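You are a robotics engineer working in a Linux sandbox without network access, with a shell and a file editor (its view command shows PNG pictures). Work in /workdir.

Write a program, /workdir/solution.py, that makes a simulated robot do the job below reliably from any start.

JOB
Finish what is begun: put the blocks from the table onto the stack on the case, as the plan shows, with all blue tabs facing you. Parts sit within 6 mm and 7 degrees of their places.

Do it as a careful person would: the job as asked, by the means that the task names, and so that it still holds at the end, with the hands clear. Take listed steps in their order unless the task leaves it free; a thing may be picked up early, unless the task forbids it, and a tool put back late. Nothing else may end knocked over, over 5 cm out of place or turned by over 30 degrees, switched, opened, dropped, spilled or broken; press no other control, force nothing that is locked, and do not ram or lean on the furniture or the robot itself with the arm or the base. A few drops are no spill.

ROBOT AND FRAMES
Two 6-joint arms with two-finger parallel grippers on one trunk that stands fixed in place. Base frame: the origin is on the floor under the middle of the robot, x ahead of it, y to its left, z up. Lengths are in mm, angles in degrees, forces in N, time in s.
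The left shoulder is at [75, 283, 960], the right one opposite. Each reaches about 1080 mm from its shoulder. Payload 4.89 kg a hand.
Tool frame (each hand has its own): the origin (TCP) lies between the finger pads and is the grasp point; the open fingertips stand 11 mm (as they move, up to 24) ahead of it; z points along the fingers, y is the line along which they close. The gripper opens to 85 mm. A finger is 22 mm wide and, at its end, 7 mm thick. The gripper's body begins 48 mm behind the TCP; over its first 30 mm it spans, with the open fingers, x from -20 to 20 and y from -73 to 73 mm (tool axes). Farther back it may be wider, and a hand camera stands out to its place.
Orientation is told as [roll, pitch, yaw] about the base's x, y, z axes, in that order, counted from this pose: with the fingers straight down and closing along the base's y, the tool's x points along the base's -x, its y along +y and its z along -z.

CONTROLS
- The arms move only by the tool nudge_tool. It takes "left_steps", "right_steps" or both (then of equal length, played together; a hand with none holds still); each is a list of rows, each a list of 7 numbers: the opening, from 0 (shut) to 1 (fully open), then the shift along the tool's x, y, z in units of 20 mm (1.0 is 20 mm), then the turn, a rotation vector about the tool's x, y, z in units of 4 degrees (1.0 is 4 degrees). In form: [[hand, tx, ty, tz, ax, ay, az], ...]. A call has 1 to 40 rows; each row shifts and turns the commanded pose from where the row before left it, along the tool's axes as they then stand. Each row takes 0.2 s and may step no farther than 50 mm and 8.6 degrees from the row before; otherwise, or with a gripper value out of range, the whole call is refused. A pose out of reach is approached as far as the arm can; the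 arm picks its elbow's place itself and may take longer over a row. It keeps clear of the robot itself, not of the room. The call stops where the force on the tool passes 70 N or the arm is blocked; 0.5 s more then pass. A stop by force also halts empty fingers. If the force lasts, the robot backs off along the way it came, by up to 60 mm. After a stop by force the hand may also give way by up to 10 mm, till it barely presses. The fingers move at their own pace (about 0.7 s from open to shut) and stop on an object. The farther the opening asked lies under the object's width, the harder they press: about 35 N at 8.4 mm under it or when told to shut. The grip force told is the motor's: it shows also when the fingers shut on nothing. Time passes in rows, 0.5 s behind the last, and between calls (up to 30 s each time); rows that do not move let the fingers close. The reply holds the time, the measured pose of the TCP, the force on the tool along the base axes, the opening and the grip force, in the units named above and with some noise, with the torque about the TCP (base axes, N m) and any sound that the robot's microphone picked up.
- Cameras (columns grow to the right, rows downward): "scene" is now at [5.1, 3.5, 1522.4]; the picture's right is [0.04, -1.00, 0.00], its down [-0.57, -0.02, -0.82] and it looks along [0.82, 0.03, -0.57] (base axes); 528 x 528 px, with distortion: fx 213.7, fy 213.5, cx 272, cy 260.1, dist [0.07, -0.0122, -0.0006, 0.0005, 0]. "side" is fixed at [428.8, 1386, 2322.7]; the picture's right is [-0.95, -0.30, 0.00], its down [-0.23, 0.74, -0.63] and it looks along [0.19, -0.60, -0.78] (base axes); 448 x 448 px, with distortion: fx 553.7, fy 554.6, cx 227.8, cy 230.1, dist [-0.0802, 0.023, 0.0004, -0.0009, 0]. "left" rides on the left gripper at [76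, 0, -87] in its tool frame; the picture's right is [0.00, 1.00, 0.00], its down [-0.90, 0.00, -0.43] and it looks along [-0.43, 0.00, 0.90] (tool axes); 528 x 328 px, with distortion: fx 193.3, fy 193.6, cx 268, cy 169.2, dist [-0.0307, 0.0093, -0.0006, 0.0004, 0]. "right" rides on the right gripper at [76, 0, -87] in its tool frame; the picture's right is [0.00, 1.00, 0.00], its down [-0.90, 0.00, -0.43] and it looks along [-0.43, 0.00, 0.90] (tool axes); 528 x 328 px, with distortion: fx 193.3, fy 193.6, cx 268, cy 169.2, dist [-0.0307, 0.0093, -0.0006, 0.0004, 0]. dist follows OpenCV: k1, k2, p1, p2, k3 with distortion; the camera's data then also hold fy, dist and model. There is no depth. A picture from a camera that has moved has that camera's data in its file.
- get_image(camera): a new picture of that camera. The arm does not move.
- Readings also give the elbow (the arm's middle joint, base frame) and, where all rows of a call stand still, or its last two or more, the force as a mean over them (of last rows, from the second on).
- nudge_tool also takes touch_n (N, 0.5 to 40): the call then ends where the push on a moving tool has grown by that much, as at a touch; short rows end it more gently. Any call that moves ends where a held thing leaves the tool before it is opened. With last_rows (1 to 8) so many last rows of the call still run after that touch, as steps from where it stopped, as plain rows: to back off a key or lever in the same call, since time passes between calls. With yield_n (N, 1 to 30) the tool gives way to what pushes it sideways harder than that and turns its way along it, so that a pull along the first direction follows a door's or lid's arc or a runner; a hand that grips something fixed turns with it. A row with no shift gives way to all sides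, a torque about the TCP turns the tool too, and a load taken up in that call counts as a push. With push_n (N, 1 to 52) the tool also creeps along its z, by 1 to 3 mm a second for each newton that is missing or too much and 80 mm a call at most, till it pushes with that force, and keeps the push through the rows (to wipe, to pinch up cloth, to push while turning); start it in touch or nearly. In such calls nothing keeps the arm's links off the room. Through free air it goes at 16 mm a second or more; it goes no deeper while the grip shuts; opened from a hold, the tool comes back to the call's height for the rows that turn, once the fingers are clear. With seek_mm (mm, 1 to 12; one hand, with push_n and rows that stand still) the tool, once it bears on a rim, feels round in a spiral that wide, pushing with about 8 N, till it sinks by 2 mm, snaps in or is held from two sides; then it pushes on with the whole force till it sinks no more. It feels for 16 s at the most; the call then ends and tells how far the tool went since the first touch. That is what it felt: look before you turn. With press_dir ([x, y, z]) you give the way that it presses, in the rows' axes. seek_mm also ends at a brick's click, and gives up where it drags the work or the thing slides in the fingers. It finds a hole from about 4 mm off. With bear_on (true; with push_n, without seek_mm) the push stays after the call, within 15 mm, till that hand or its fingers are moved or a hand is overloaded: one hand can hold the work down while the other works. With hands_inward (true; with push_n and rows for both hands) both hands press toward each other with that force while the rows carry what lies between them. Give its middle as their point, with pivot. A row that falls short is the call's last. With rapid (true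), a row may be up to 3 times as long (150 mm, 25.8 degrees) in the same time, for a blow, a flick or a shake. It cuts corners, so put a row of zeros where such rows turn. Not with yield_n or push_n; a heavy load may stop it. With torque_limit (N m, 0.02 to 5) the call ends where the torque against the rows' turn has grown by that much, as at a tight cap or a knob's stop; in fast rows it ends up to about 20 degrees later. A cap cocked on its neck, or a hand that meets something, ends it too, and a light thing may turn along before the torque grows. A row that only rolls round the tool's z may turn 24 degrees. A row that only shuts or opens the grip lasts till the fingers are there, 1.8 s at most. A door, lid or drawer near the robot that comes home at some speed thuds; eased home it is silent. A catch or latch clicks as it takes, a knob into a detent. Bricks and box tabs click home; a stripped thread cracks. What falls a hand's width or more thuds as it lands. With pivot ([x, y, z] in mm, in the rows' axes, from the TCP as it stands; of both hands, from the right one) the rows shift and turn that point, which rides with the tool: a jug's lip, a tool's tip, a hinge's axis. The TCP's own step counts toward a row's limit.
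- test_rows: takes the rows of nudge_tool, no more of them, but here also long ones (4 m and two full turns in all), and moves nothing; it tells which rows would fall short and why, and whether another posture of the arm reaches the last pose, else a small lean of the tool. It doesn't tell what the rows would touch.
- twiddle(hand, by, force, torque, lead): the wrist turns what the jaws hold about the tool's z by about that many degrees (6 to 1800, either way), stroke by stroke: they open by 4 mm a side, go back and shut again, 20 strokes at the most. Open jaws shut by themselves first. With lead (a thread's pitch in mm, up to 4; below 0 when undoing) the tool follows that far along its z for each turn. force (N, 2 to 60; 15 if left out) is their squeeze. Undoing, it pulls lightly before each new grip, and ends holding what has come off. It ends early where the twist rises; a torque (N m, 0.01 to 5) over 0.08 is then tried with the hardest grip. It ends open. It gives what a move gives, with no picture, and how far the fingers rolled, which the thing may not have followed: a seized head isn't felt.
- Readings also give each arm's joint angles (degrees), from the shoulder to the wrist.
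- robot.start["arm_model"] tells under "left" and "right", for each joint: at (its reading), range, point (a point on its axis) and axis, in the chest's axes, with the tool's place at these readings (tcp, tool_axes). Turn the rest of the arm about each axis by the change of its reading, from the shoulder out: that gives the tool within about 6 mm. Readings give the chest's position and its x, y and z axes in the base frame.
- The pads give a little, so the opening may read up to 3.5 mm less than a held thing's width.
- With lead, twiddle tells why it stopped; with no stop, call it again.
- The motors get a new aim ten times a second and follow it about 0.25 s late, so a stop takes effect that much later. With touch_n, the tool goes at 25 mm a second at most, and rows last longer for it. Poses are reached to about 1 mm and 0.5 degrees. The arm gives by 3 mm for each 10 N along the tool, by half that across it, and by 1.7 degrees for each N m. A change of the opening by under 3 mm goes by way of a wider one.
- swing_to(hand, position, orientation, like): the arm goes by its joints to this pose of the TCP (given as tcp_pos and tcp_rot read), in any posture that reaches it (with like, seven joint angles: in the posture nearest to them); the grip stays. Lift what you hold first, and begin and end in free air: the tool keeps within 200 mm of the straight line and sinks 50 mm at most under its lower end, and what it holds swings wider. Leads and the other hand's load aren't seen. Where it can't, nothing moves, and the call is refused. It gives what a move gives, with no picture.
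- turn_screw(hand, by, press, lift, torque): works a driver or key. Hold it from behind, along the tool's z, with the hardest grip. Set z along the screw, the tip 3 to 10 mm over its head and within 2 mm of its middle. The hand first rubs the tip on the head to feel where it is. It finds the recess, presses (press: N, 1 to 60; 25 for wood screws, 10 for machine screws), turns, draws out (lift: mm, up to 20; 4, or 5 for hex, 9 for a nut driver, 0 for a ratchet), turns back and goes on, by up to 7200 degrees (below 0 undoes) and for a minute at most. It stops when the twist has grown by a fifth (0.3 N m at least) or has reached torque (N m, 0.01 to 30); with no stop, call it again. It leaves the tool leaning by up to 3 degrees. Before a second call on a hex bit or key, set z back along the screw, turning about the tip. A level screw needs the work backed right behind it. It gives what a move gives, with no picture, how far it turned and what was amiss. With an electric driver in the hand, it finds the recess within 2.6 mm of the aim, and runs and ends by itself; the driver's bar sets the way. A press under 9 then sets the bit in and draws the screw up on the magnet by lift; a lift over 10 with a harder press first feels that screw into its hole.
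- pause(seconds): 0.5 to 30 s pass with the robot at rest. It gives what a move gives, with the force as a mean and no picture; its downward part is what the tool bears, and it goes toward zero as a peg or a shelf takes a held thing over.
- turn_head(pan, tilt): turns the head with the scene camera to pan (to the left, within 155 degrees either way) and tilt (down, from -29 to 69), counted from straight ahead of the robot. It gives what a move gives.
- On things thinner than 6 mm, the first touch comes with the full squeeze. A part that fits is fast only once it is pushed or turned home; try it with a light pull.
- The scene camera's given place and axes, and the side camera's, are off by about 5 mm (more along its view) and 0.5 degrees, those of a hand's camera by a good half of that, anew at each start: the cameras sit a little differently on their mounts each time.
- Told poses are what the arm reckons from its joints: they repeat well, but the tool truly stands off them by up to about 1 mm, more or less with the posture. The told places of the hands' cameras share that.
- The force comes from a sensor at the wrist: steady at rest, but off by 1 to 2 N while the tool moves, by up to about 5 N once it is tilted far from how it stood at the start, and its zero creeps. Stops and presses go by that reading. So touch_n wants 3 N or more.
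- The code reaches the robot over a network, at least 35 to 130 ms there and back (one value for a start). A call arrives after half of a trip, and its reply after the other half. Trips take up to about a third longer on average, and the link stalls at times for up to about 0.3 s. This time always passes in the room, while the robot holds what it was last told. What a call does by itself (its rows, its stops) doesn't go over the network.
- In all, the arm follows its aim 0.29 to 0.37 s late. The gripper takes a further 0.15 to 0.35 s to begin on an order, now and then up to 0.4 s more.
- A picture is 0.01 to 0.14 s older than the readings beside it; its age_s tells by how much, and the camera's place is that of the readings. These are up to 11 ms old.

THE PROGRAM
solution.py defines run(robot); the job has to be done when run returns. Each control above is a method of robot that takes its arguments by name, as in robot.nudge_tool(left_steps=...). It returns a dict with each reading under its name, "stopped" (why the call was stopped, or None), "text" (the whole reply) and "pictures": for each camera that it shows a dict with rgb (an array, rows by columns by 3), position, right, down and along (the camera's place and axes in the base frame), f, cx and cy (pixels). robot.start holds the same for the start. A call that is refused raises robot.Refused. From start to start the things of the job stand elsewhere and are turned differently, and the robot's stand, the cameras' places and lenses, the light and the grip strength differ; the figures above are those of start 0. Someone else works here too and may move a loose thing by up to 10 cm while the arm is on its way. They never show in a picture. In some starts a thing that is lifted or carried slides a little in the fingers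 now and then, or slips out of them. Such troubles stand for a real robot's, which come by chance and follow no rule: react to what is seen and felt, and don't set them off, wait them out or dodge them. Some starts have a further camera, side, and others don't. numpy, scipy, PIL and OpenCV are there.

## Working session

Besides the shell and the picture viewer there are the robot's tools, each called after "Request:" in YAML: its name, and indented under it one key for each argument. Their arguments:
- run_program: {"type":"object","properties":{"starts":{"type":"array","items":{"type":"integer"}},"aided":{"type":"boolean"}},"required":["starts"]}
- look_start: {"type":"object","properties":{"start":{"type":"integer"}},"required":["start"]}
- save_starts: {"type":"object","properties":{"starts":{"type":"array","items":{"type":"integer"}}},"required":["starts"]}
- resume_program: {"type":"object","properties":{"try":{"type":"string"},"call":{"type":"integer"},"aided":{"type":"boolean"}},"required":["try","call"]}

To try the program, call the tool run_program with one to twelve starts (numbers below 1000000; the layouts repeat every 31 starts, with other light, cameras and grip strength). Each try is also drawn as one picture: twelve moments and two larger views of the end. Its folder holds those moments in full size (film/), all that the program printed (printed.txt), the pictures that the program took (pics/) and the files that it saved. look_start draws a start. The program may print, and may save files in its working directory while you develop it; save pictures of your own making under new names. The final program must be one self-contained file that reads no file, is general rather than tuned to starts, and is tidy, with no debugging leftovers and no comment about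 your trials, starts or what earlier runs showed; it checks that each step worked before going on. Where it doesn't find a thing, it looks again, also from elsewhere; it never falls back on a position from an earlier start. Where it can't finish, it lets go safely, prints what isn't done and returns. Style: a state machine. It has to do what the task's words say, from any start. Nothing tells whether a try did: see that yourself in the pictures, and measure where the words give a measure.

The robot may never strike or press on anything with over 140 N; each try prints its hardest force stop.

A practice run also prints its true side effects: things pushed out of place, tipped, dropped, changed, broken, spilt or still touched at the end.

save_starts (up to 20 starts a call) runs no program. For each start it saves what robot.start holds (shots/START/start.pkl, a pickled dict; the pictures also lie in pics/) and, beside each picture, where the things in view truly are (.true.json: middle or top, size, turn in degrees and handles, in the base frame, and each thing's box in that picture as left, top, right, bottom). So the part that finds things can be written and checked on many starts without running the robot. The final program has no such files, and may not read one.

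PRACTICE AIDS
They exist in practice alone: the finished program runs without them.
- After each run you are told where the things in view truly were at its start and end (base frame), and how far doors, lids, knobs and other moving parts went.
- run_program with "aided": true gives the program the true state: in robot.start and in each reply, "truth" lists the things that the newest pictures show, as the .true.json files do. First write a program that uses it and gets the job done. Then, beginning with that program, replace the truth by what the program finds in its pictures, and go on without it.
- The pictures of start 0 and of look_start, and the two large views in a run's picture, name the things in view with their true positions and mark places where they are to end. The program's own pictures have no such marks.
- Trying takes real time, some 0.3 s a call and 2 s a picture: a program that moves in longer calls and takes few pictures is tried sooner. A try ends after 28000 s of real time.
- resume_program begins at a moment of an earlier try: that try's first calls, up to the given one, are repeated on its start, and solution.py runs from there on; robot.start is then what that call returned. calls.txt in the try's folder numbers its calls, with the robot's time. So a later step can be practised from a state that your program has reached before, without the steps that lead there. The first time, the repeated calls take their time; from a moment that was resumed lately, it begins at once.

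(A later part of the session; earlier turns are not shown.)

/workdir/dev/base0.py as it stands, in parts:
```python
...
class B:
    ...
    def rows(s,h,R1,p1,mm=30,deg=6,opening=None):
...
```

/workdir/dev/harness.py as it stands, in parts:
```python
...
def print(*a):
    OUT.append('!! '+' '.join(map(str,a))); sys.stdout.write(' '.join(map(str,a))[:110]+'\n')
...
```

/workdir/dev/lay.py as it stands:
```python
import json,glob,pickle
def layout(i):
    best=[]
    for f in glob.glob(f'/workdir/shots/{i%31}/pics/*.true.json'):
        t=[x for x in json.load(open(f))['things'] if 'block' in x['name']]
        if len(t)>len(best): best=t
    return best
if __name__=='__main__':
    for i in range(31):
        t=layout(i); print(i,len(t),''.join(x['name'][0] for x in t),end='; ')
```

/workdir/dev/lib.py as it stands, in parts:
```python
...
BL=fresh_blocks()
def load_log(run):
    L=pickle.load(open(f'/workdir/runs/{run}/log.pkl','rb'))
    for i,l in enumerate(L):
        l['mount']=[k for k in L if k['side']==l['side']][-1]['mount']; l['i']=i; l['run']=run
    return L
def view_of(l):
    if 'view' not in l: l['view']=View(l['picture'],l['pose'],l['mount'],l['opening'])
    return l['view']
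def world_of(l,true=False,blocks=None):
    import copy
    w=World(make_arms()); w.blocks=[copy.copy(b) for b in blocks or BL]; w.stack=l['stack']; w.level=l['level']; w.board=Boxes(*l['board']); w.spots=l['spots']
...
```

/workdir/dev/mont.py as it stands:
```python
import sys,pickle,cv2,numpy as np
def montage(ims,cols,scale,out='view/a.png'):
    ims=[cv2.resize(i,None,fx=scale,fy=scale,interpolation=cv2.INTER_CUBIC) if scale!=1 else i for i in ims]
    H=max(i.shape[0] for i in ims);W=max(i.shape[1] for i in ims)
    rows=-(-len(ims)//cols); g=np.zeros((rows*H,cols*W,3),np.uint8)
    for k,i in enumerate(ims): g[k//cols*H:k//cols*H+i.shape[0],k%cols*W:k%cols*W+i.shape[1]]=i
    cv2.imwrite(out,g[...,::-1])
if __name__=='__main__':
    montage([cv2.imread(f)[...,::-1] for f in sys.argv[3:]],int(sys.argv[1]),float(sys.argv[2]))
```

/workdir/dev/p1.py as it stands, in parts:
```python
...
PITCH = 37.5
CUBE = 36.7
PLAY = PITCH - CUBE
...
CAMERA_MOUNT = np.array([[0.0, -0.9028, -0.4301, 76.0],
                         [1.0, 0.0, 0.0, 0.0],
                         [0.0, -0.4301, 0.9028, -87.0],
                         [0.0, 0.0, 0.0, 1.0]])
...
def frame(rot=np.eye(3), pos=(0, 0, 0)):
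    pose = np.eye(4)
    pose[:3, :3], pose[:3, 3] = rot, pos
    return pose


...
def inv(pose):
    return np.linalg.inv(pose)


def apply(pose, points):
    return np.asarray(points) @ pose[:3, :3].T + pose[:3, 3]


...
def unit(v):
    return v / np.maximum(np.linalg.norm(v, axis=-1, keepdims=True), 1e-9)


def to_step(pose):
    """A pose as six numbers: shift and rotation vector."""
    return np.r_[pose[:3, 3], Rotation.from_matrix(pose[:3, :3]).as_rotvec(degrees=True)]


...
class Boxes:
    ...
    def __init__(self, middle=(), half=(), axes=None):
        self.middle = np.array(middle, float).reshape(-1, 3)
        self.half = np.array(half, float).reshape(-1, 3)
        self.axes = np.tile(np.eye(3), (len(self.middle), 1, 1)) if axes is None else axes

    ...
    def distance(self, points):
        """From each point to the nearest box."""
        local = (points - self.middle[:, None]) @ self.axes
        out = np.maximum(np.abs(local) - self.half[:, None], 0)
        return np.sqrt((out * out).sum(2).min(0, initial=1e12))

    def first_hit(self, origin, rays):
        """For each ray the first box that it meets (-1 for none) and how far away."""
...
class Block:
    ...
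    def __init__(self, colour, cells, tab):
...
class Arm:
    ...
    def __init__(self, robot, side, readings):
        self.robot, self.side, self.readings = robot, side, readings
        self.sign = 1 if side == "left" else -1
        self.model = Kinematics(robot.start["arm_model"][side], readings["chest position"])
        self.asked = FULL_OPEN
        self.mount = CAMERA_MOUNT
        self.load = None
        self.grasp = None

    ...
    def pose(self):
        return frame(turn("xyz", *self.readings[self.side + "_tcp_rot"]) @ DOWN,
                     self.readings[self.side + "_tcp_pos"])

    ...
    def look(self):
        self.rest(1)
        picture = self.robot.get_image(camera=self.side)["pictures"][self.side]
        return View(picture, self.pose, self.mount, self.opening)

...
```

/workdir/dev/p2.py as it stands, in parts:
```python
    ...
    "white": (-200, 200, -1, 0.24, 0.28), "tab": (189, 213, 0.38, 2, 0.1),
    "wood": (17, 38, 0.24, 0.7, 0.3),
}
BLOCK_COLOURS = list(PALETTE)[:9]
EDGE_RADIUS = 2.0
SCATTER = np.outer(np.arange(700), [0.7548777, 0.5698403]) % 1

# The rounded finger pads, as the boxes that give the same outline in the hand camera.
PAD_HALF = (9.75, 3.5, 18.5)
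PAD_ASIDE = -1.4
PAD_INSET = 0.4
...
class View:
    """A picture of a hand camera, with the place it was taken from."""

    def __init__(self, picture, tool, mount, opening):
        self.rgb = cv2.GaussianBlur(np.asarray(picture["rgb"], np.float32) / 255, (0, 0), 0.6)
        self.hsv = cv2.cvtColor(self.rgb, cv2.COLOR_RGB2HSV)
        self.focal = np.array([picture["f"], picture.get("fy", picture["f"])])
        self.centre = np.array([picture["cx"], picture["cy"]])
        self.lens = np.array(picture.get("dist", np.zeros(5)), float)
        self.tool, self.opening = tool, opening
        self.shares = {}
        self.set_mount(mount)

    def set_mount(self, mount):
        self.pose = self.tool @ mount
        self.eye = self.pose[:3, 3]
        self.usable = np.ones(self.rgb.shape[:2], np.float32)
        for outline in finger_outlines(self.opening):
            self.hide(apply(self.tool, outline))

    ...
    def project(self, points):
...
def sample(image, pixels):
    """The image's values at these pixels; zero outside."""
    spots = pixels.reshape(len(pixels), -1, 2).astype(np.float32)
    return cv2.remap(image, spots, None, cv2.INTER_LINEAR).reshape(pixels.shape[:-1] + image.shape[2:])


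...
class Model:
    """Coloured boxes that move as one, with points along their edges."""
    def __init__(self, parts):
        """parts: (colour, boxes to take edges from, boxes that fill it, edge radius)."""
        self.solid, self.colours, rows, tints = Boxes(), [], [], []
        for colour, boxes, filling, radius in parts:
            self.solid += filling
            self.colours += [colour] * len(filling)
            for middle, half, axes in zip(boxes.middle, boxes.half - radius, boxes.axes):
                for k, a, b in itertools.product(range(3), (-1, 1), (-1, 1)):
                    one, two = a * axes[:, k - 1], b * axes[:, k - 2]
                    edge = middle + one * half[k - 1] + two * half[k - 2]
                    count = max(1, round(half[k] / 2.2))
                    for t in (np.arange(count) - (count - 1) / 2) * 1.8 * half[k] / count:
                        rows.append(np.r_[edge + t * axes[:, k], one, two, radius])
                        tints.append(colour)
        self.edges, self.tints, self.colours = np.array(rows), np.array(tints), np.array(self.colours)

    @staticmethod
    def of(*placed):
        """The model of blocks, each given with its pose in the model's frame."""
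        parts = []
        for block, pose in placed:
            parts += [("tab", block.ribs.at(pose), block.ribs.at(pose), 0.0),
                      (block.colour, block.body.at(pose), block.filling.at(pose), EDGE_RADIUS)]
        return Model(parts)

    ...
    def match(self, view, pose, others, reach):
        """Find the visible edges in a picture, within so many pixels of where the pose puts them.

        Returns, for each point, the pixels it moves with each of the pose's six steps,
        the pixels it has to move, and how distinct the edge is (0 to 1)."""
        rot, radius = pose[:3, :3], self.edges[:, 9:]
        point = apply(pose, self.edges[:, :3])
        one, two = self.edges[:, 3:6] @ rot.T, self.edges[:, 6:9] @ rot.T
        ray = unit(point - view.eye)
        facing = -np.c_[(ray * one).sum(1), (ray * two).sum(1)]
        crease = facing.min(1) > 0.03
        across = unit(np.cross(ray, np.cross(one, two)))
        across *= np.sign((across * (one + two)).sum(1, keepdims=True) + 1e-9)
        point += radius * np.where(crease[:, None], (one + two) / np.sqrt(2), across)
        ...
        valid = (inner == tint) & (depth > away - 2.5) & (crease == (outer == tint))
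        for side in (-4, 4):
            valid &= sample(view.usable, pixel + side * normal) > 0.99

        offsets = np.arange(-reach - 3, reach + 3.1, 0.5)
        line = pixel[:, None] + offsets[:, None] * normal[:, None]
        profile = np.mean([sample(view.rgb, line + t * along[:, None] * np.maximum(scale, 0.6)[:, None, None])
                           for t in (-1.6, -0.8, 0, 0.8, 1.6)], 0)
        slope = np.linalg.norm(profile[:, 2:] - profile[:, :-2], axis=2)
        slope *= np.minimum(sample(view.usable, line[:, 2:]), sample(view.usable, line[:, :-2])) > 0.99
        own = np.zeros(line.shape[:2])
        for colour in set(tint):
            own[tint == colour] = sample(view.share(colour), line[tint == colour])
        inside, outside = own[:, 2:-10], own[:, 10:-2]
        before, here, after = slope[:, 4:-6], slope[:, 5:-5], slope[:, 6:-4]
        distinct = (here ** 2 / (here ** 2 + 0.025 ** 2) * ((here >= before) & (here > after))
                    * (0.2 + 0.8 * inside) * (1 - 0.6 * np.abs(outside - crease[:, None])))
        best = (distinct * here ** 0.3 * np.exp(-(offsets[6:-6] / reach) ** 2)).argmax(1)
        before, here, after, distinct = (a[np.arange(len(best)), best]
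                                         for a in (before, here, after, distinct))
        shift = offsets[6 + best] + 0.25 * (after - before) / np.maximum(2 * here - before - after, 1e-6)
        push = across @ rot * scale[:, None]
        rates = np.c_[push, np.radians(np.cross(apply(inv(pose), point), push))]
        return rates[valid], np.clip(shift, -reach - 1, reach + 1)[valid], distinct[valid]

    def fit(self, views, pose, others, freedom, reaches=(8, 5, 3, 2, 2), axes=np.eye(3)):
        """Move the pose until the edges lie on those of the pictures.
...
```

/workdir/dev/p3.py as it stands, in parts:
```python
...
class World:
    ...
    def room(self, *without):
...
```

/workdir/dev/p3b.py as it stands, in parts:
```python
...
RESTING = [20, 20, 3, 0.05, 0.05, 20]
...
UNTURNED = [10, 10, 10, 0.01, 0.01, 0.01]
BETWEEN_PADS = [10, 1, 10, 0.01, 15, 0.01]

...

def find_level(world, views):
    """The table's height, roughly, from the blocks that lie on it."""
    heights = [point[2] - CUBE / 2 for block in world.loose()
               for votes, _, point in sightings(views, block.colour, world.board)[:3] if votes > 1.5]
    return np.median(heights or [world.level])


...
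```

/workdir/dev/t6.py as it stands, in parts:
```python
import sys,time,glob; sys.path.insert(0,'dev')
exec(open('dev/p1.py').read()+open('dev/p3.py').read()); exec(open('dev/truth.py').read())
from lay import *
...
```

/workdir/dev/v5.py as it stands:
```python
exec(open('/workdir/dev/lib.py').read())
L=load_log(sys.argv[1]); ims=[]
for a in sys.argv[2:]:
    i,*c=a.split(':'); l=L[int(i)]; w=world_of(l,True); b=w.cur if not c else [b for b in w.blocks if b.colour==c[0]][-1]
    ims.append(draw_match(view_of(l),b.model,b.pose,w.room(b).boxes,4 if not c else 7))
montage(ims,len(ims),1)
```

View /workdir/view/a.png

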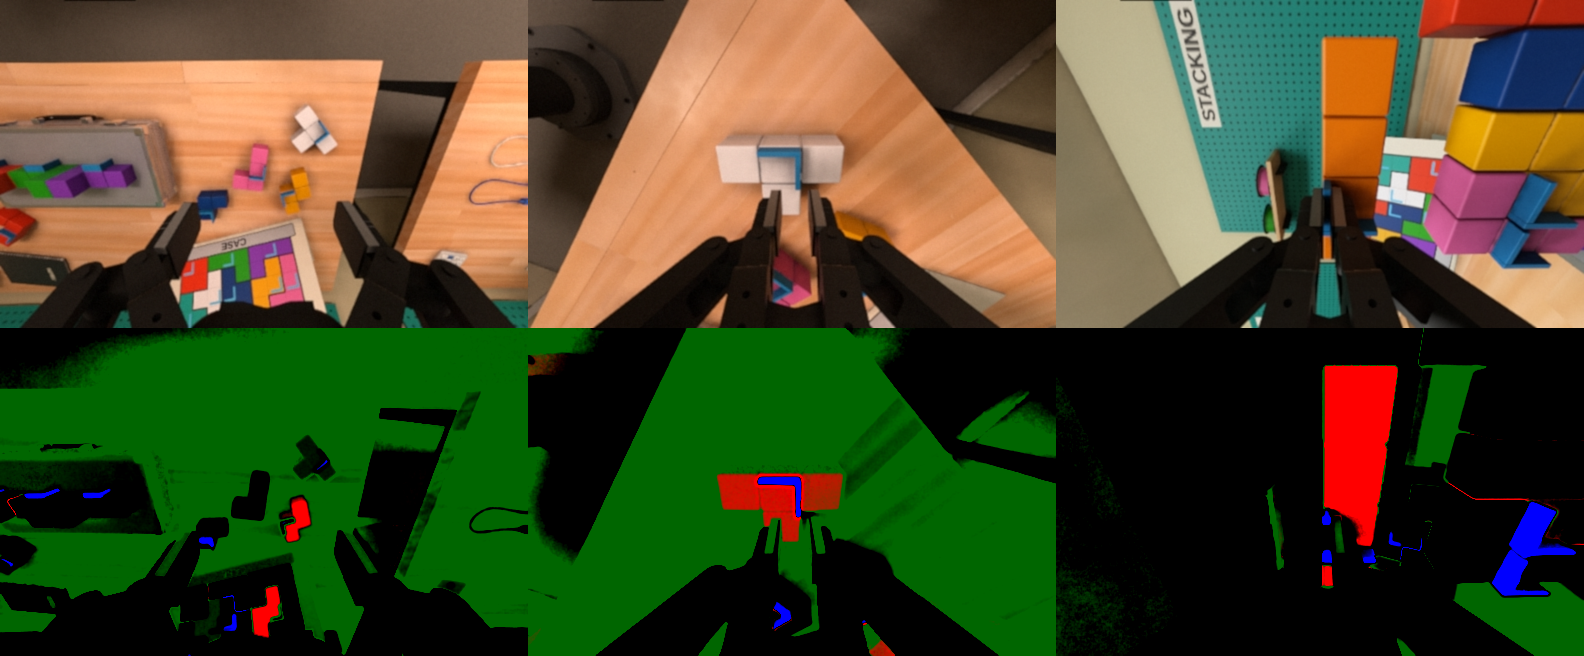

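```bash
cd /workdir && cat > dev/t16.py <<'E'
exec(open('/workdir/dev/lib.py').read())
runs=[os.path.basename(d) for d in sorted(glob.glob('runs/009*')+glob.glob('runs/010*'))]
A=[]
def cast(views):
    px=np.concatenate([v.rgb[v.usable>0][::7] for v in views]); px=px[(px.min(1)>.25)&(px.max(1)<.97)]
    lg=np.log(px/px[:,1:2]); c=np.zeros(3)
    for r in (.3,.25,.2,.2,.15,.15): c=np.median(lg[np.linalg.norm(lg-c,axis=1)<r],0)
    return np.exp(c)
for run in runs:
    L=load_log(run); l1=[l for l in L if l['tag']=='approach'][0]; w=world_of(l1,True); bx=w.room().boxes
    wb=[b for b in w.blocks if b.colour=='white'][0]
    P=dict(case=apply(w.stack,[(x,-18,z) for x in range(0,270,20) for z in (50,60,70)]),
      white=apply(wb.pose,wb.cubes[np.abs(wb.cubes).sum(1)>0]+[0,0,19]),
      paper=np.array([(s*.9,t,1.02) for s in(-1,1) for t in np.linspace(-.5,.5,9)])*w.board.half@w.board.axes[0].T+w.board.middle,
      wood=apply(w.stack,[(x,-98,z) for x in range(-450,700,30) for z in range(-100,180,30)]),
      floor=apply(w.stack,[(x,-98,z) for x in range(-300,600,30) for z in range(250,300,20)]))
    for side in('left','right'):
        V=[view_of(l) for l in L[:10] if l['side']==side]; row=[]
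        for k,p in P.items():
            c=np.concatenate([sample(v.rgb,v.project(p))[(sample(v.usable,v.project(p))>.99)&(bx.first_hit(v.eye,unit(p-v.eye))[1]>np.linalg.norm(p-v.eye,axis=1)-5)] for v in V])
            c=np.median(c,0) if len(c) else np.full(3,np.nan); row+=[c[0]/c[1],c[2]/c[1]]
        row+=list(cast(V)[[0,2]]); A.append(row)
        if side=='left': print(run[9:],side[0],np.array(row))
A=np.log(A).reshape(len(A),-1,2); names=list(P)+['auto']
print('raw',np.nanstd(A,0).ravel().round(3).tolist())
for i,n in enumerate(names): print(n,np.nanstd(A-A[:,i:i+1],0).ravel().round(3).tolist(),np.exp(np.nanmean(A[:,i],0)))
E
python dev/t16.py
```

```text
0 l [0.97 1.06 0.97 1.06 1.   0.97 1.26 0.76 1.04 0.94 1.24 0.78]
16 l [1.   1.01 1.   1.   1.04 0.91 1.33 0.73 1.07 0.89 1.05 0.91]
3 l [1.04 1.01 1.03 1.01 1.06 0.92 1.36 0.73 1.1  0.89 1.08 0.91]
100 l [1.03 1.03 1.03 1.01 1.07 0.92 1.38 0.72 1.11 0.88 1.09 0.92]
101 l [1.   1.   1.   1.01 1.03 0.91 1.3  0.73 1.06 0.89 1.05 0.9 ]
102 l [1.05 0.99 1.03 1.   1.06 0.91 1.35 0.7  1.1  0.86 1.08 0.89]
103 l [1.03 0.99 1.02 1.   1.05 0.92 1.33 0.71 1.1  0.88 1.08 0.88]
104 l [0.92 1.05 0.94 1.05 0.97 0.95 1.25 0.75 0.97 0.93 1.22 0.76]
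105 l [0.97 1.   0.98 1.02 1.01 0.92 1.23 0.73 1.05 0.88 1.23 0.73]
106 l [1.01 1.03 1.   1.02 1.03 0.92 1.34 0.72 1.07 0.9  1.05 0.93]
107 l [1.16 0.92 1.14 0.93 1.19 0.84 1.52 0.66 1.25 0.79 1.21 0.84]
108 l [0.98 1.03 0.98 1.03 1.01 0.94 1.29 0.74 1.04 0.91 1.03 0.92]
110 l [1.   0.98 1.   0.99 1.04 0.9  1.34 0.7  1.07 0.86 1.04 0.89]
111 l [1.03 1.   1.01 1.01 1.05 0.91 1.34 0.71 1.09 0.86 1.08 0.8 ]
112 l [1.07 0.94  nan  nan 1.1  0.84 1.42 0.66 1.13 0.8  1.12 0.84]
raw [0.043, 0.033, 0.042, 0.031, 0.039, 0.031, 0.042, 0.036, 0.044, 0.041, 0.053, 0.081]
case [0.0, 0.0, 0.011, 0.014, 0.01, 0.014, 0.018, 0.02, 0.009, 0.016, 0.061, 0.088] [1.   1.01]
white [0.011, 0.014, 0.0, 0.0, 0.009, 0.012, 0.017, 0.017, 0.012, 0.016, 0.064, 0.09] [1.01 1.01]
paper [0.01, 0.014, 0.009, 0.012, 0.0, 0.0, 0.013, 0.015, 0.011, 0.014, 0.059, 0.089] [1.04 0.92]
wood [0.018, 0.02, 0.017, 0.017, 0.013, 0.015, 0.0, 0.0, 0.019, 0.021, 0.065, 0.082] [1.33 0.71]
floor [0.009, 0.016, 0.012, 0.016, 0.011, 0.014, 0.019, 0.021, 0.0, 0.0, 0.06, 0.093] [1.07 0.88]
auto [0.061, 0.088, 0.064, 0.09, 0.059, 0.089, 0.065, 0.082, 0.06, 0.093, 0.0, 0.0] [1.09 0.81]
```

```bash
cd /workdir && python - <<'E'
p=open('dev/p2.py').read()
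p=p.replace('''        slope = np.linalg.norm(profile[:, 2:] - profile[:, :-2], axis=2)
''','''        change = profile[:, 2:] - profile[:, :-2]
        shade = unit(np.roll(profile, BACKS, 1))[:, 1:-1] * ~crease[:, None, None]
        slope = np.linalg.norm(change - KSH * shade * (shade * change).sum(2, keepdims=True), axis=2)
''').replace("EDGE_RADIUS = 2.0\n","EDGE_RADIUS = 2.0\nKSH=0.7\nBACKS=4\nCW=1\nFAINT=0.025\n").replace("0.025 ** 2","FAINT ** 2")
p=p.replace('''        push = across @ rot''','''        distinct = distinct * np.where(crease, CW, 1)
        push = across @ rot''')
p=p.replace('''    def __init__(self, picture, tool, mount, opening):
        self.rgb = cv2.GaussianBlur(np.asarray(picture["rgb"], np.float32) / 255, (0, 0), 0.6)
        self.hsv = cv2.cvtColor(self.rgb, cv2.COLOR_RGB2HSV)
''','''    def __init__(self, picture, tool, opening, mount, gains):
        self.raw = cv2.GaussianBlur(np.asarray(picture["rgb"], np.float32) / 255, (0, 0), 0.6)
''').replace('''        self.shares = {}
        self.set_mount(mount)
''','''        self.set_mount(mount)
        self.set_gains(gains)

    def set_gains(self, gains):
        self.rgb = self.raw * np.float32(gains)
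        self.hsv = cv2.cvtColor(self.rgb, cv2.COLOR_RGB2HSV)
        self.shares = {}
''').replace('"wood": (17, 38, 0.24, 0.7, 0.3)','"wood": (17, 42, 0.28, 0.7, 0.3)')
open('dev/p2.py','w').write(p)
p=open('dev/p1.py').read()
p=p.replace("View(picture, self.pose, self.mount, self.opening)","View(picture, self.pose, self.opening, self.mount, self.gains)").replace('''        self.mount = CAMERA_MOUNT
''','''        self.mount = CAMERA_MOUNT
        self.gains = np.ones(3)
''')
open('dev/p1.py','w').write(p)
p=open('dev/p3b.py').read()
p=p.replace('''def find_level(''','''def find_gains(world, views):
    """The gains of red, green and blue that make the case's lid grey in a camera's pictures."""
    across = np.linspace(0, max(b.column for b in world.blocks) * PITCH, 15)
    lid = apply(world.stack, [(x, -CUBE / 2, z) for x in across for z in (50, 70)])
    colours = [colour for view in views for colour in sample(view.raw, view.project(lid))
               * sample(view.usable, view.project(lid))[:, None] if colour.min() > 0.2]
    grey = np.median(colours, 0) if len(colours) > 20 else np.ones(3)
    return np.clip(grey.mean() / grey, 0.8, 1.25)


def find_level(''')
open('dev/p3b.py','w').write(p)
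p=open('dev/lib.py').read()
p=p.replace("View(l['picture'],l['pose'],l['mount'],l['opening'])\n    return l","View(l['picture'],l['pose'],l['opening'],l['mount'],l.get('gains',1))\n    return l")
p=p.replace("""l['i']=i; l['run']=run
""","""l['i']=i; l['run']=run
    w=world_of([l for l in L if l['stack'] is not None][0])
    for side in ('left','right'):
        g=find_gains(w,[view_of(dict(l)) for l in L[:10] if l['side']==side])
        for l in L:
            if l['side']==side: l['gains']=g
""")
open('dev/lib.py','w').write(p)
E
cat > dev/t17.py <<'E'
exec(open('/workdir/dev/lib.py').read())
runs=[os.path.basename(d) for d in sorted(glob.glob('runs/009*')+glob.glob('runs/010*'))]
I=[]
for run in runs:
    L=load_log(run)
    for p,l in zip(L,L[1:]):
        if l['tag'] in('lower','release','lift') and l['opening']<20 and l['i']<56:
            w=world_of(l,True); view_of(l); I.append((l['tag']+('1' if p['tag']=='lower'==l['tag'] else ''),l['view'],w))
def ev(detail=False):
    D=collections.defaultdict(list); M={b.name:Model.of((b,frame())) for b in BL}
    for tag,v,w in I:
        b=w.cur; m=M[b.name]; C=frame(pos=b.middle); o=w.room(b).boxes
        p,q=m.fit([v],b.pose,o,RESTING if tag=='release' else BETWEEN_PADS,(6,4,3,2,2),np.eye(3) if tag=='release' else v.tool[:3,:3])
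        e=np.r_[to_step(inv(b.pose@C)@p@C)[[0,1,2,4]],q]; D[tag].append(e); D[tag,b.colour].append(e)
    for k in sorted(D,key=str):
        if detail or isinstance(k,str): print('  ',k,np.mean(D[k],0),np.std(D[k],0)[:4],np.abs(D[k]).max(0).round(1)[:4])
for a in sys.argv[1:]:
    print(a); det=False; exec(a); ev(det)
E
time python dev/t17.py KSH=0 KSH=0.6 KSH=0.85 'KSH=.85;EDGE_RADIUS=1.2' 'EDGE_RADIUS=2;BACKS=2' 'BACKS=6' 'BACKS=4;FAINT=.05'
```

```text
Traceback (most recent call last):
  File "/workdir/dev/t17.py", line 5, in <module>
    L=load_log(run)
  File "<string>", line 45, in load_log
  File "<string>", line 50, in view_of
  File "<string>", line 480, in __init__
  File "<string>", line 491, in set_mount
AttributeError: 'View' object has no attribute 'rgb'

real	0m0.401s
user	0m0.522s
sys	0m0.080s
```

```bash
cd /workdir && sed -i 's/np.ones(self.rgb.shape\[:2\]/np.ones(self.raw.shape[:2]/' dev/p2.py; free -g | head -2; time python dev/t17.py KSH=0 KSH=0.6 KSH=0.85 'KSH=.85;EDGE_RADIUS=1.2' 'EDGE_RADIUS=2;BACKS=2'  'BACKS=4;FAINT=.05'
```

```text
               total        used        free      shared  buff/cache   available
Mem:               3           0           2           0           0           3
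KSH=0
   lift [-0.01 -0.02  0.76 -0.12  0.79] [0.52 0.45 0.68 0.57] [1.4 1.1 2.2 1.9]
   lower [-0.33  0.1   0.83  0.13  0.75] [0.65 0.47 1.02 0.98] [1.8 1.2 3.5 3.2]
   lower1 [-0.3   0.13  1.07  0.16  0.73] [0.72 0.51 0.87 0.95] [2.4 1.4 2.8 3.7]
   release [-0.43 -0.11  0.54  0.12  0.76] [0.92 0.62 1.56 1.56] [4.  2.2 6.4 6.4]
KSH=0.6
   lift [ 0.01 -0.02  0.7  -0.13  0.79] [0.53 0.44 0.69 0.59] [1.5 1.1 2.1 1.7]
   lower [-0.28  0.04  0.69 -0.05  0.74] [0.66 0.55 1.29 0.85] [1.7 1.8 3.9 3.4]
   lower1 [-0.32  0.08  0.96  0.18  0.72] [0.74 0.51 1.   1.02] [2.4 1.4 3.5 3.7]
   release [-0.32 -0.37  0.93  0.05  0.75] [0.9  0.62 1.42 1.48] [2.9 2.  4.4 4.6]
KSH=0.85
   lift [ 0.02 -0.03  0.66 -0.13  0.77] [0.55 0.44 0.72 0.63] [1.2 1.1 2.2 1.6]
   lower [-0.24 -0.04  0.51 -0.07  0.71] [0.68 0.58 1.27 0.91] [1.7 1.8 3.8 2.1]
   lower1 [-0.31  0.04  0.76 -0.05  0.68] [0.84 0.55 1.24 1.29] [2.4 1.5 5.6 5.3]
   release [-0.35 -0.55  1.1   0.26  0.71] [0.91 0.64 1.47 1.83] [2.6 2.  6.  7.5]
KSH=.85;EDGE_RADIUS=1.2
   lift [ 0.06 -0.   -0.04 -0.09  0.74] [0.61 0.46 0.8  0.67] [1.5 1.1 2.6 1.8]
   lower [-0.23 -0.12 -0.11  0.06  0.71] [0.68 0.58 1.22 0.87] [2.3 1.7 4.  2.1]
   lower1 [-0.32 -0.06  0.1   0.04  0.69] [0.75 0.57 1.24 1.13] [2.2 1.6 6.1 5.2]
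   release [-0.2  -0.64  0.2   0.22  0.71] [0.83 0.61 1.43 1.62] [1.9 1.9 3.6 7.3]
EDGE_RADIUS=2;BACKS=2
   lift [ 0.05 -0.04  0.51 -0.13  0.76] [0.58 0.45 0.8  0.69] [1.3 1.1 2.3 1.6]
   lower [-0.29  0.07  0.54  0.04  0.71] [0.73 0.58 1.26 1.03] [2.  1.7 3.6 3.4]
   lower1 [-0.34  0.09  0.75 -0.    0.67] [0.9  0.54 1.24 1.39] [2.4 1.5 3.7 5.4]
   release [-0.36 -0.41  1.18  0.14  0.71] [0.94 0.69 1.6  1.84] [2.7 2.  6.  7.9]
BACKS=4;FAINT=.05
   lift [ 0.02 -0.03  0.63 -0.2   0.74] [0.55 0.43 0.76 0.68] [1.2 1.1 2.2 2.4]
   lower [-0.2  -0.05  0.45  0.04  0.67] [0.68 0.56 1.2  0.97] [1.7 1.7 3.6 2.3]
   lower1 [-0.29  0.03  0.64 -0.02  0.63] [0.82 0.52 1.23 1.31] [2.3 1.6 5.6 5.3]
   release [-0.33 -0.55  0.94  0.33  0.68] [0.89 0.63 1.55 1.92] [3.1 2.  6.  7.6]
real	1m21.488s
user	1m17.678s
sys	0m3.577s
```

```bash
cd /workdir && python dev/t17.py 'KSH=0;det=1;BETWEEN_PADS[1]=.3' 'KSH=0.6;det=1' | grep -v "lift\|lower1"; python dev/v5.py 010_start103 50 45 41 52
```

```text
KSH=0;det=1;BETWEEN_PADS[1]=.3
   ('lower', 'blue') [-0.16  0.01  0.47 -0.4   0.7 ] [0.62 0.09 0.9  0.5 ] [1.1 0.2 1.8 1.1]
   ('lower', 'orange') [ 0.05 -0.02  0.69  1.35  0.75] [0.56 0.11 0.84 1.67] [1.1 0.2 1.8 3.7]
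   ('lower', 'pink') [-0.04 -0.    0.39  0.77  0.75] [0.54 0.13 0.69 0.38] [1.  0.2 1.5 1.4]
   ('lower', 'red') [-0.81  0.01  1.8  -0.31  0.74] [0.72 0.05 1.3  0.8 ] [1.8 0.1 3.5 2. ]
   ('lower', 'teal') [-0.6   0.03  1.15 -0.71  0.71] [0.56 0.05 0.76 0.46] [1.9 0.1 2.6 1.4]
   ('lower', 'white') [-0.53  0.05  0.87  0.08  0.72] [0.61 0.19 0.62 0.49] [1.7 0.4 2.  1. ]
   ('lower', 'yellow') [ 0.02 -0.01  0.44  0.54  0.71] [0.57 0.09 0.91 0.54] [1.1 0.2 2.  1.6]
   ('release', 'blue') [ 0.02 -0.52 -0.11 -0.36  0.72] [1.1  0.59 1.47 1.2 ] [3.5 2.2 4.2 4.7]
   ('release', 'orange') [-0.39 -0.16  0.74  1.17  0.7 ] [0.71 0.49 1.19 2.3 ] [1.7 1.  3.  6.4]
   ('release', 'pink') [-0.07 -0.01  0.31 -0.33  0.79] [0.58 0.5  0.44 1.69] [1.2 1.  1.  4.1]
   ('release', 'red') [-0.88  0.22  2.15 -0.59  0.73] [0.8  0.54 0.92 0.44] [2.4 1.1 3.9 1.7]
   ('release', 'teal') [-0.91  0.37  1.69 -0.11  0.78] [0.77 0.47 0.6  0.66] [2.9 1.5 2.6 1.6]
   ('release', 'white') [-0.37 -0.14  0.7  -0.28  0.83] [0.52 0.67 0.75 0.38] [1.4 1.6 2.2 1.1]
   ('release', 'yellow') [-0.54 -0.41 -1.26  1.41  0.74] [1.22 0.55 1.94 1.65] [4.  1.9 6.4 5.4]
   lower [-0.29  0.01  0.81  0.19  0.73] [0.68 0.11 0.99 1.03] [1.9 0.4 3.5 3.7]
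   release [-0.43 -0.11  0.54  0.12  0.76] [0.92 0.62 1.56 1.56] [4.  2.2 6.4 6.4]
KSH=0.6;det=1
   ('lower', 'blue') [-0.17  0.01  0.29 -0.35  0.69] [0.64 0.09 0.96 0.54] [1.1 0.2 1.7 1.2]
   ('lower', 'orange') [-0.03 -0.02  0.59  0.19  0.74] [0.66 0.1  1.13 1.6 ] [1.2 0.2 2.3 3.8]
   ('lower', 'pink') [-0.03  0.02  0.51  0.79  0.75] [0.58 0.13 0.9  0.41] [1.1 0.2 2.4 1.5]
   ('lower', 'red') [-0.75  0.02  1.86 -0.52  0.74] [0.71 0.05 1.3  0.75] [1.8 0.1 3.5 1.6]
   ('lower', 'teal') [-0.52  0.02  0.96 -0.68  0.67] [0.61 0.04 0.84 0.49] [1.8 0.1 2.3 1.6]
   ('lower', 'white') [-0.59  0.08  1.09  0.06  0.71] [0.68 0.16 0.81 0.54] [2.  0.3 3.  1.1]
   ('lower', 'yellow') [ 0.02 -0.01  0.41  0.53  0.71] [0.58 0.09 1.03 0.49] [1.2 0.2 2.7 1.3]
   ('release', 'blue') [-0.33 -0.67  0.55 -0.08  0.76] [0.69 0.51 1.17 0.53] [1.3 2.  2.6 1.7]
   ('release', 'orange') [-0.36 -0.8  -0.03  1.49  0.72] [0.67 0.32 1.33 2.08] [1.6 1.4 2.8 4.6]
   ('release', 'pink') [ 0.48 -0.24  1.29 -0.63  0.77] [0.72 0.44 0.77 2.13] [2.  0.9 2.6 4.6]
   ('release', 'red') [-0.68 -0.06  2.32 -0.86  0.67] [1.2  0.47 1.28 0.86] [2.9 1.  4.4 3.4]
   ('release', 'teal') [-1.04  0.3   2.13  0.05  0.74] [0.64 0.47 0.68 0.6 ] [2.4 1.4 3.3 1.3]
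   ('release', 'white') [-0.39 -0.22  0.87 -0.32  0.81] [0.5  0.67 0.69 0.35] [1.4 1.6 2.3 1. ]
   ('release', 'yellow') [-0.09 -0.81 -0.41  0.76  0.75] [0.9  0.49 1.35 1.19] [2.  1.8 2.5 2.7]
   lower [-0.29  0.02  0.8   0.02  0.72] [0.7  0.11 1.12 0.92] [2.  0.3 3.5 3.8]
   release [-0.32 -0.37  0.93  0.05  0.75] [0.9  0.62 1.42 1.48] [2.9 2.  4.4 4.6]
```

View /workdir/view/a.png

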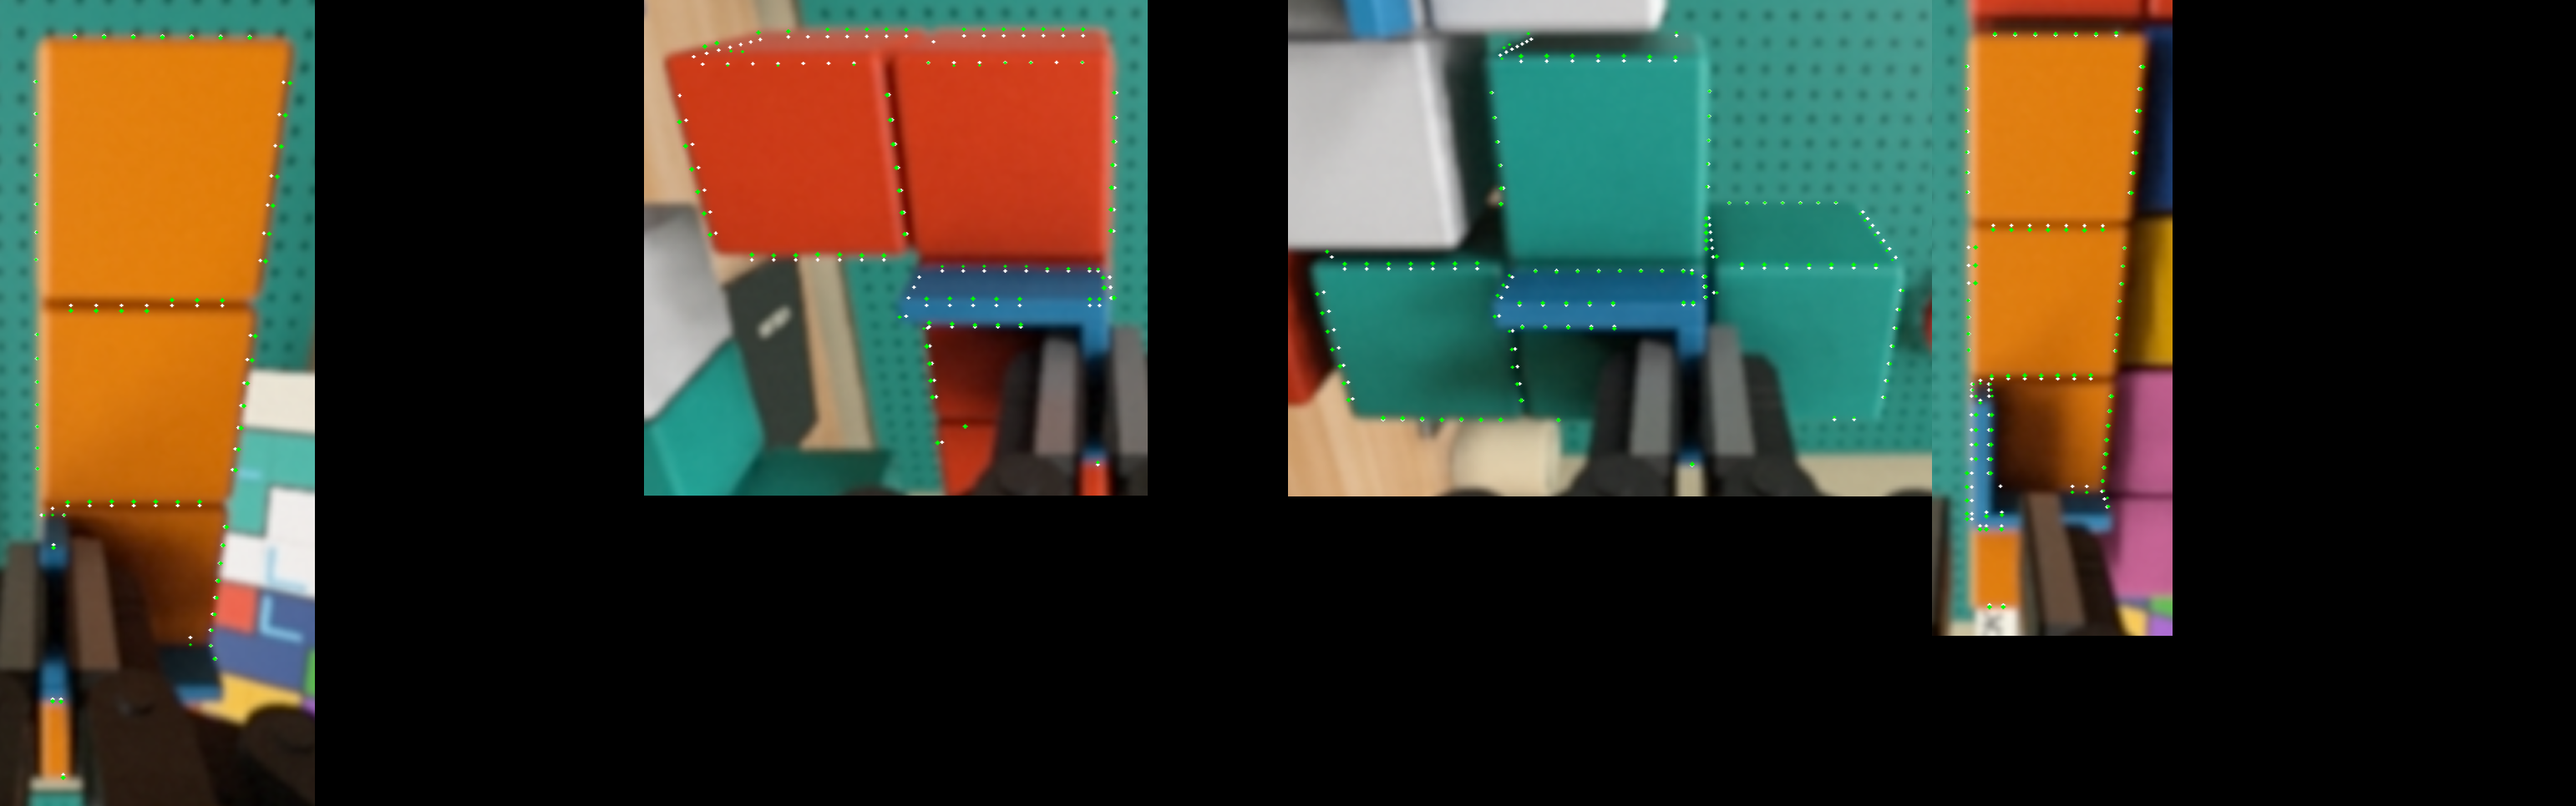

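```bash
cd /workdir && python - <<'E'
p=open('dev/p2.py').read()
p=p.replace('''        self.edges, self.tints, self.colours = np.array(rows), np.array(tints), np.array(self.colours)
''','''        self.edges, self.tints, self.colours = np.array(rows), np.array(tints), np.array(self.colours)
''')
old=p[p.index("                    count = max(1, round(half[k] / 2.2))"):p.index("        self.edges, self.tints, self.colours = np")]
new='''                    joined = filling.distance(edge + 3 * radius * np.array([one, two])) < 0.1 * radius
                    if joined.all():
                        continue
                    if joined.any():
                        edge += (radius + np.where(joined, PLAY / 2, -GROOVE_DEPTH)) @ np.array([one, two])
                    count = max(1, round(half[k] / 2.2))
                    for t in (np.arange(count) - (count - 1) / 2) * 1.8 * half[k] / count:
                        rows.append(np.r_[edge + t * axes[:, k], one, two, radius * ~joined.any(), joined.any()])
                        tints.append(colour)
'''
p=p.replace(old,new)
p=p.replace("self.edges[:, 9:]","self.edges[:, 9:10]")
p=p.replace('''        slope *= np.minimum(sample''','''        light = np.linalg.norm(profile, axis=2)
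        dip = np.minimum(np.roll(light, GW, 1), np.roll(light, -GW, 1)) - light
        slope = np.where(self.edges[keep, 10:], GK*np.maximum(dip[:, 1:-1], 0), slope)
        slope *= np.minimum(sample''').replace("KSH=0.7","KSH=0.5\nGW=4\nGK=1\nGROOVE_DEPTH=0.7\nGWT=1").replace("np.where(crease, CW, 1)","np.where(self.edges[keep,10],GWT,np.where(crease, CW, 1))")
open('dev/p2.py','w').write(p)
E
sed -i 's/BETWEEN_PADS = \[10, 1, 10/BETWEEN_PADS = [10, 0.5, 10/' dev/p3b.py
python dev/t17.py 'KSH=0' 'KSH=.5' 'EDGE_RADIUS=1.3' 'GROOVE_DEPTH=1.4' 'GROOVE_DEPTH=.7;GWT=3' 'GWT=3;CW=.3' 'GWT=2;CW=1;EDGE_RADIUS=0.8'
```

```text
KSH=0
   lift [-0.02 -0.02  0.78 -0.09  0.78] [0.51 0.31 0.74 0.57] [1.4 0.9 2.4 1.6]
   lower [-0.33  0.08  1.02 -0.08  0.74] [0.65 0.28 0.88 0.63] [1.9 0.9 3.4 1.6]
   lower1 [-0.31  0.11  1.16 -0.02  0.71] [0.75 0.28 0.83 0.78] [2.9 0.8 3.8 2.8]
   release [-0.35  0.04  0.66 -0.19  0.75] [0.89 0.62 1.46 0.85] [3.5 2.1 5.  4.4]
KSH=.5
   lift [-0.   -0.02  0.73 -0.11  0.78] [0.52 0.32 0.73 0.61] [1.4 0.9 2.4 1.7]
   lower [-0.32  0.08  1.   -0.13  0.74] [0.64 0.28 0.9  0.65] [1.7 0.9 3.6 1.6]
   lower1 [-0.32  0.1   1.17 -0.03  0.7 ] [0.76 0.27 0.82 0.76] [2.9 0.8 3.9 2.8]
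   release [-0.41 -0.25  1.04 -0.19  0.74] [0.83 0.63 1.41 0.73] [2.3 2.  4.7 3.2]
EDGE_RADIUS=1.3
   lift [ 0.03 -0.02  0.19 -0.03  0.77] [0.54 0.33 0.76 0.62] [1.4 1.  2.3 1.4]
   lower [-0.3   0.07  0.5  -0.06  0.74] [0.6  0.3  0.86 0.65] [1.6 1.  3.  1.6]
   lower1 [-0.28  0.08  0.59 -0.03  0.71] [0.68 0.3  0.84 0.74] [2.4 0.7 3.1 3.1]
   release [-0.35 -0.26  0.52 -0.19  0.74] [0.89 0.63 1.43 0.94] [2.5 2.1 4.  4.2]
GROOVE_DEPTH=1.4
   lift [ 0.03 -0.01  0.21 -0.05  0.76] [0.56 0.32 0.77 0.61] [1.5 0.9 2.3 1.5]
   lower [-0.31  0.05  0.54 -0.09  0.74] [0.6  0.3  0.9  0.64] [1.6 0.8 3.1 1.4]
   lower1 [-0.31  0.07  0.66 -0.04  0.7 ] [0.69 0.3  0.82 0.8 ] [2.5 0.8 2.8 3.7]
   release [-0.36 -0.26  0.5  -0.21  0.74] [0.9  0.63 1.41 0.99] [3.1 2.1 3.9 4.1]
GROOVE_DEPTH=.7;GWT=3
   lift [ 0.05 -0.09  0.47 -0.02  0.76] [0.55 0.37 0.9  0.69] [1.5 0.9 2.5 1.7]
   lower [-0.25  0.16  0.57 -0.04  0.74] [0.61 0.37 0.89 0.53] [1.6 1.4 2.8 1.5]
   lower1 [-0.28  0.19  0.68  0.01  0.7 ] [0.72 0.36 0.86 0.8 ] [2.3 1.  2.8 3.1]
   release [-0.24  0.03  0.04 -0.37  0.7 ] [0.84 0.66 1.31 0.92] [3.5 2.  5.1 4.6]
GWT=3;CW=.3
   lift [ 0.05 -0.09  0.47  0.01  0.74] [0.55 0.36 0.9  0.67] [1.5 1.  2.5 1.8]
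   lower [-0.22  0.13  0.48  0.07  0.71] [0.64 0.37 0.88 0.57] [1.7 1.4 2.7 1.8]
   lower1 [-0.22  0.17  0.59  0.06  0.65] [0.73 0.36 0.85 0.76] [2.2 1.2 2.8 3.1]
   release [-0.15 -0.   -0.21 -0.37  0.66] [1.02 0.66 1.57 1.34] [3.5 1.8 4.8 5.1]
GWT=2;CW=1;EDGE_RADIUS=0.8
   lift [ 0.06 -0.07 -0.03 -0.    0.75] [0.63 0.34 0.83 0.67] [1.5 1.2 2.6 2. ]
   lower [-0.25  0.11  0.2   0.01  0.74] [0.66 0.34 0.92 0.6 ] [1.9 1.2 2.5 1.6]
   lower1 [-0.29  0.11  0.3   0.04  0.7 ] [0.73 0.32 0.87 0.84] [2.1 0.8 3.2 3.3]
   release [-0.32 -0.12 -0.07 -0.24  0.73] [0.94 0.64 1.51 0.97] [3.4 2.1 3.5 3.3]
```

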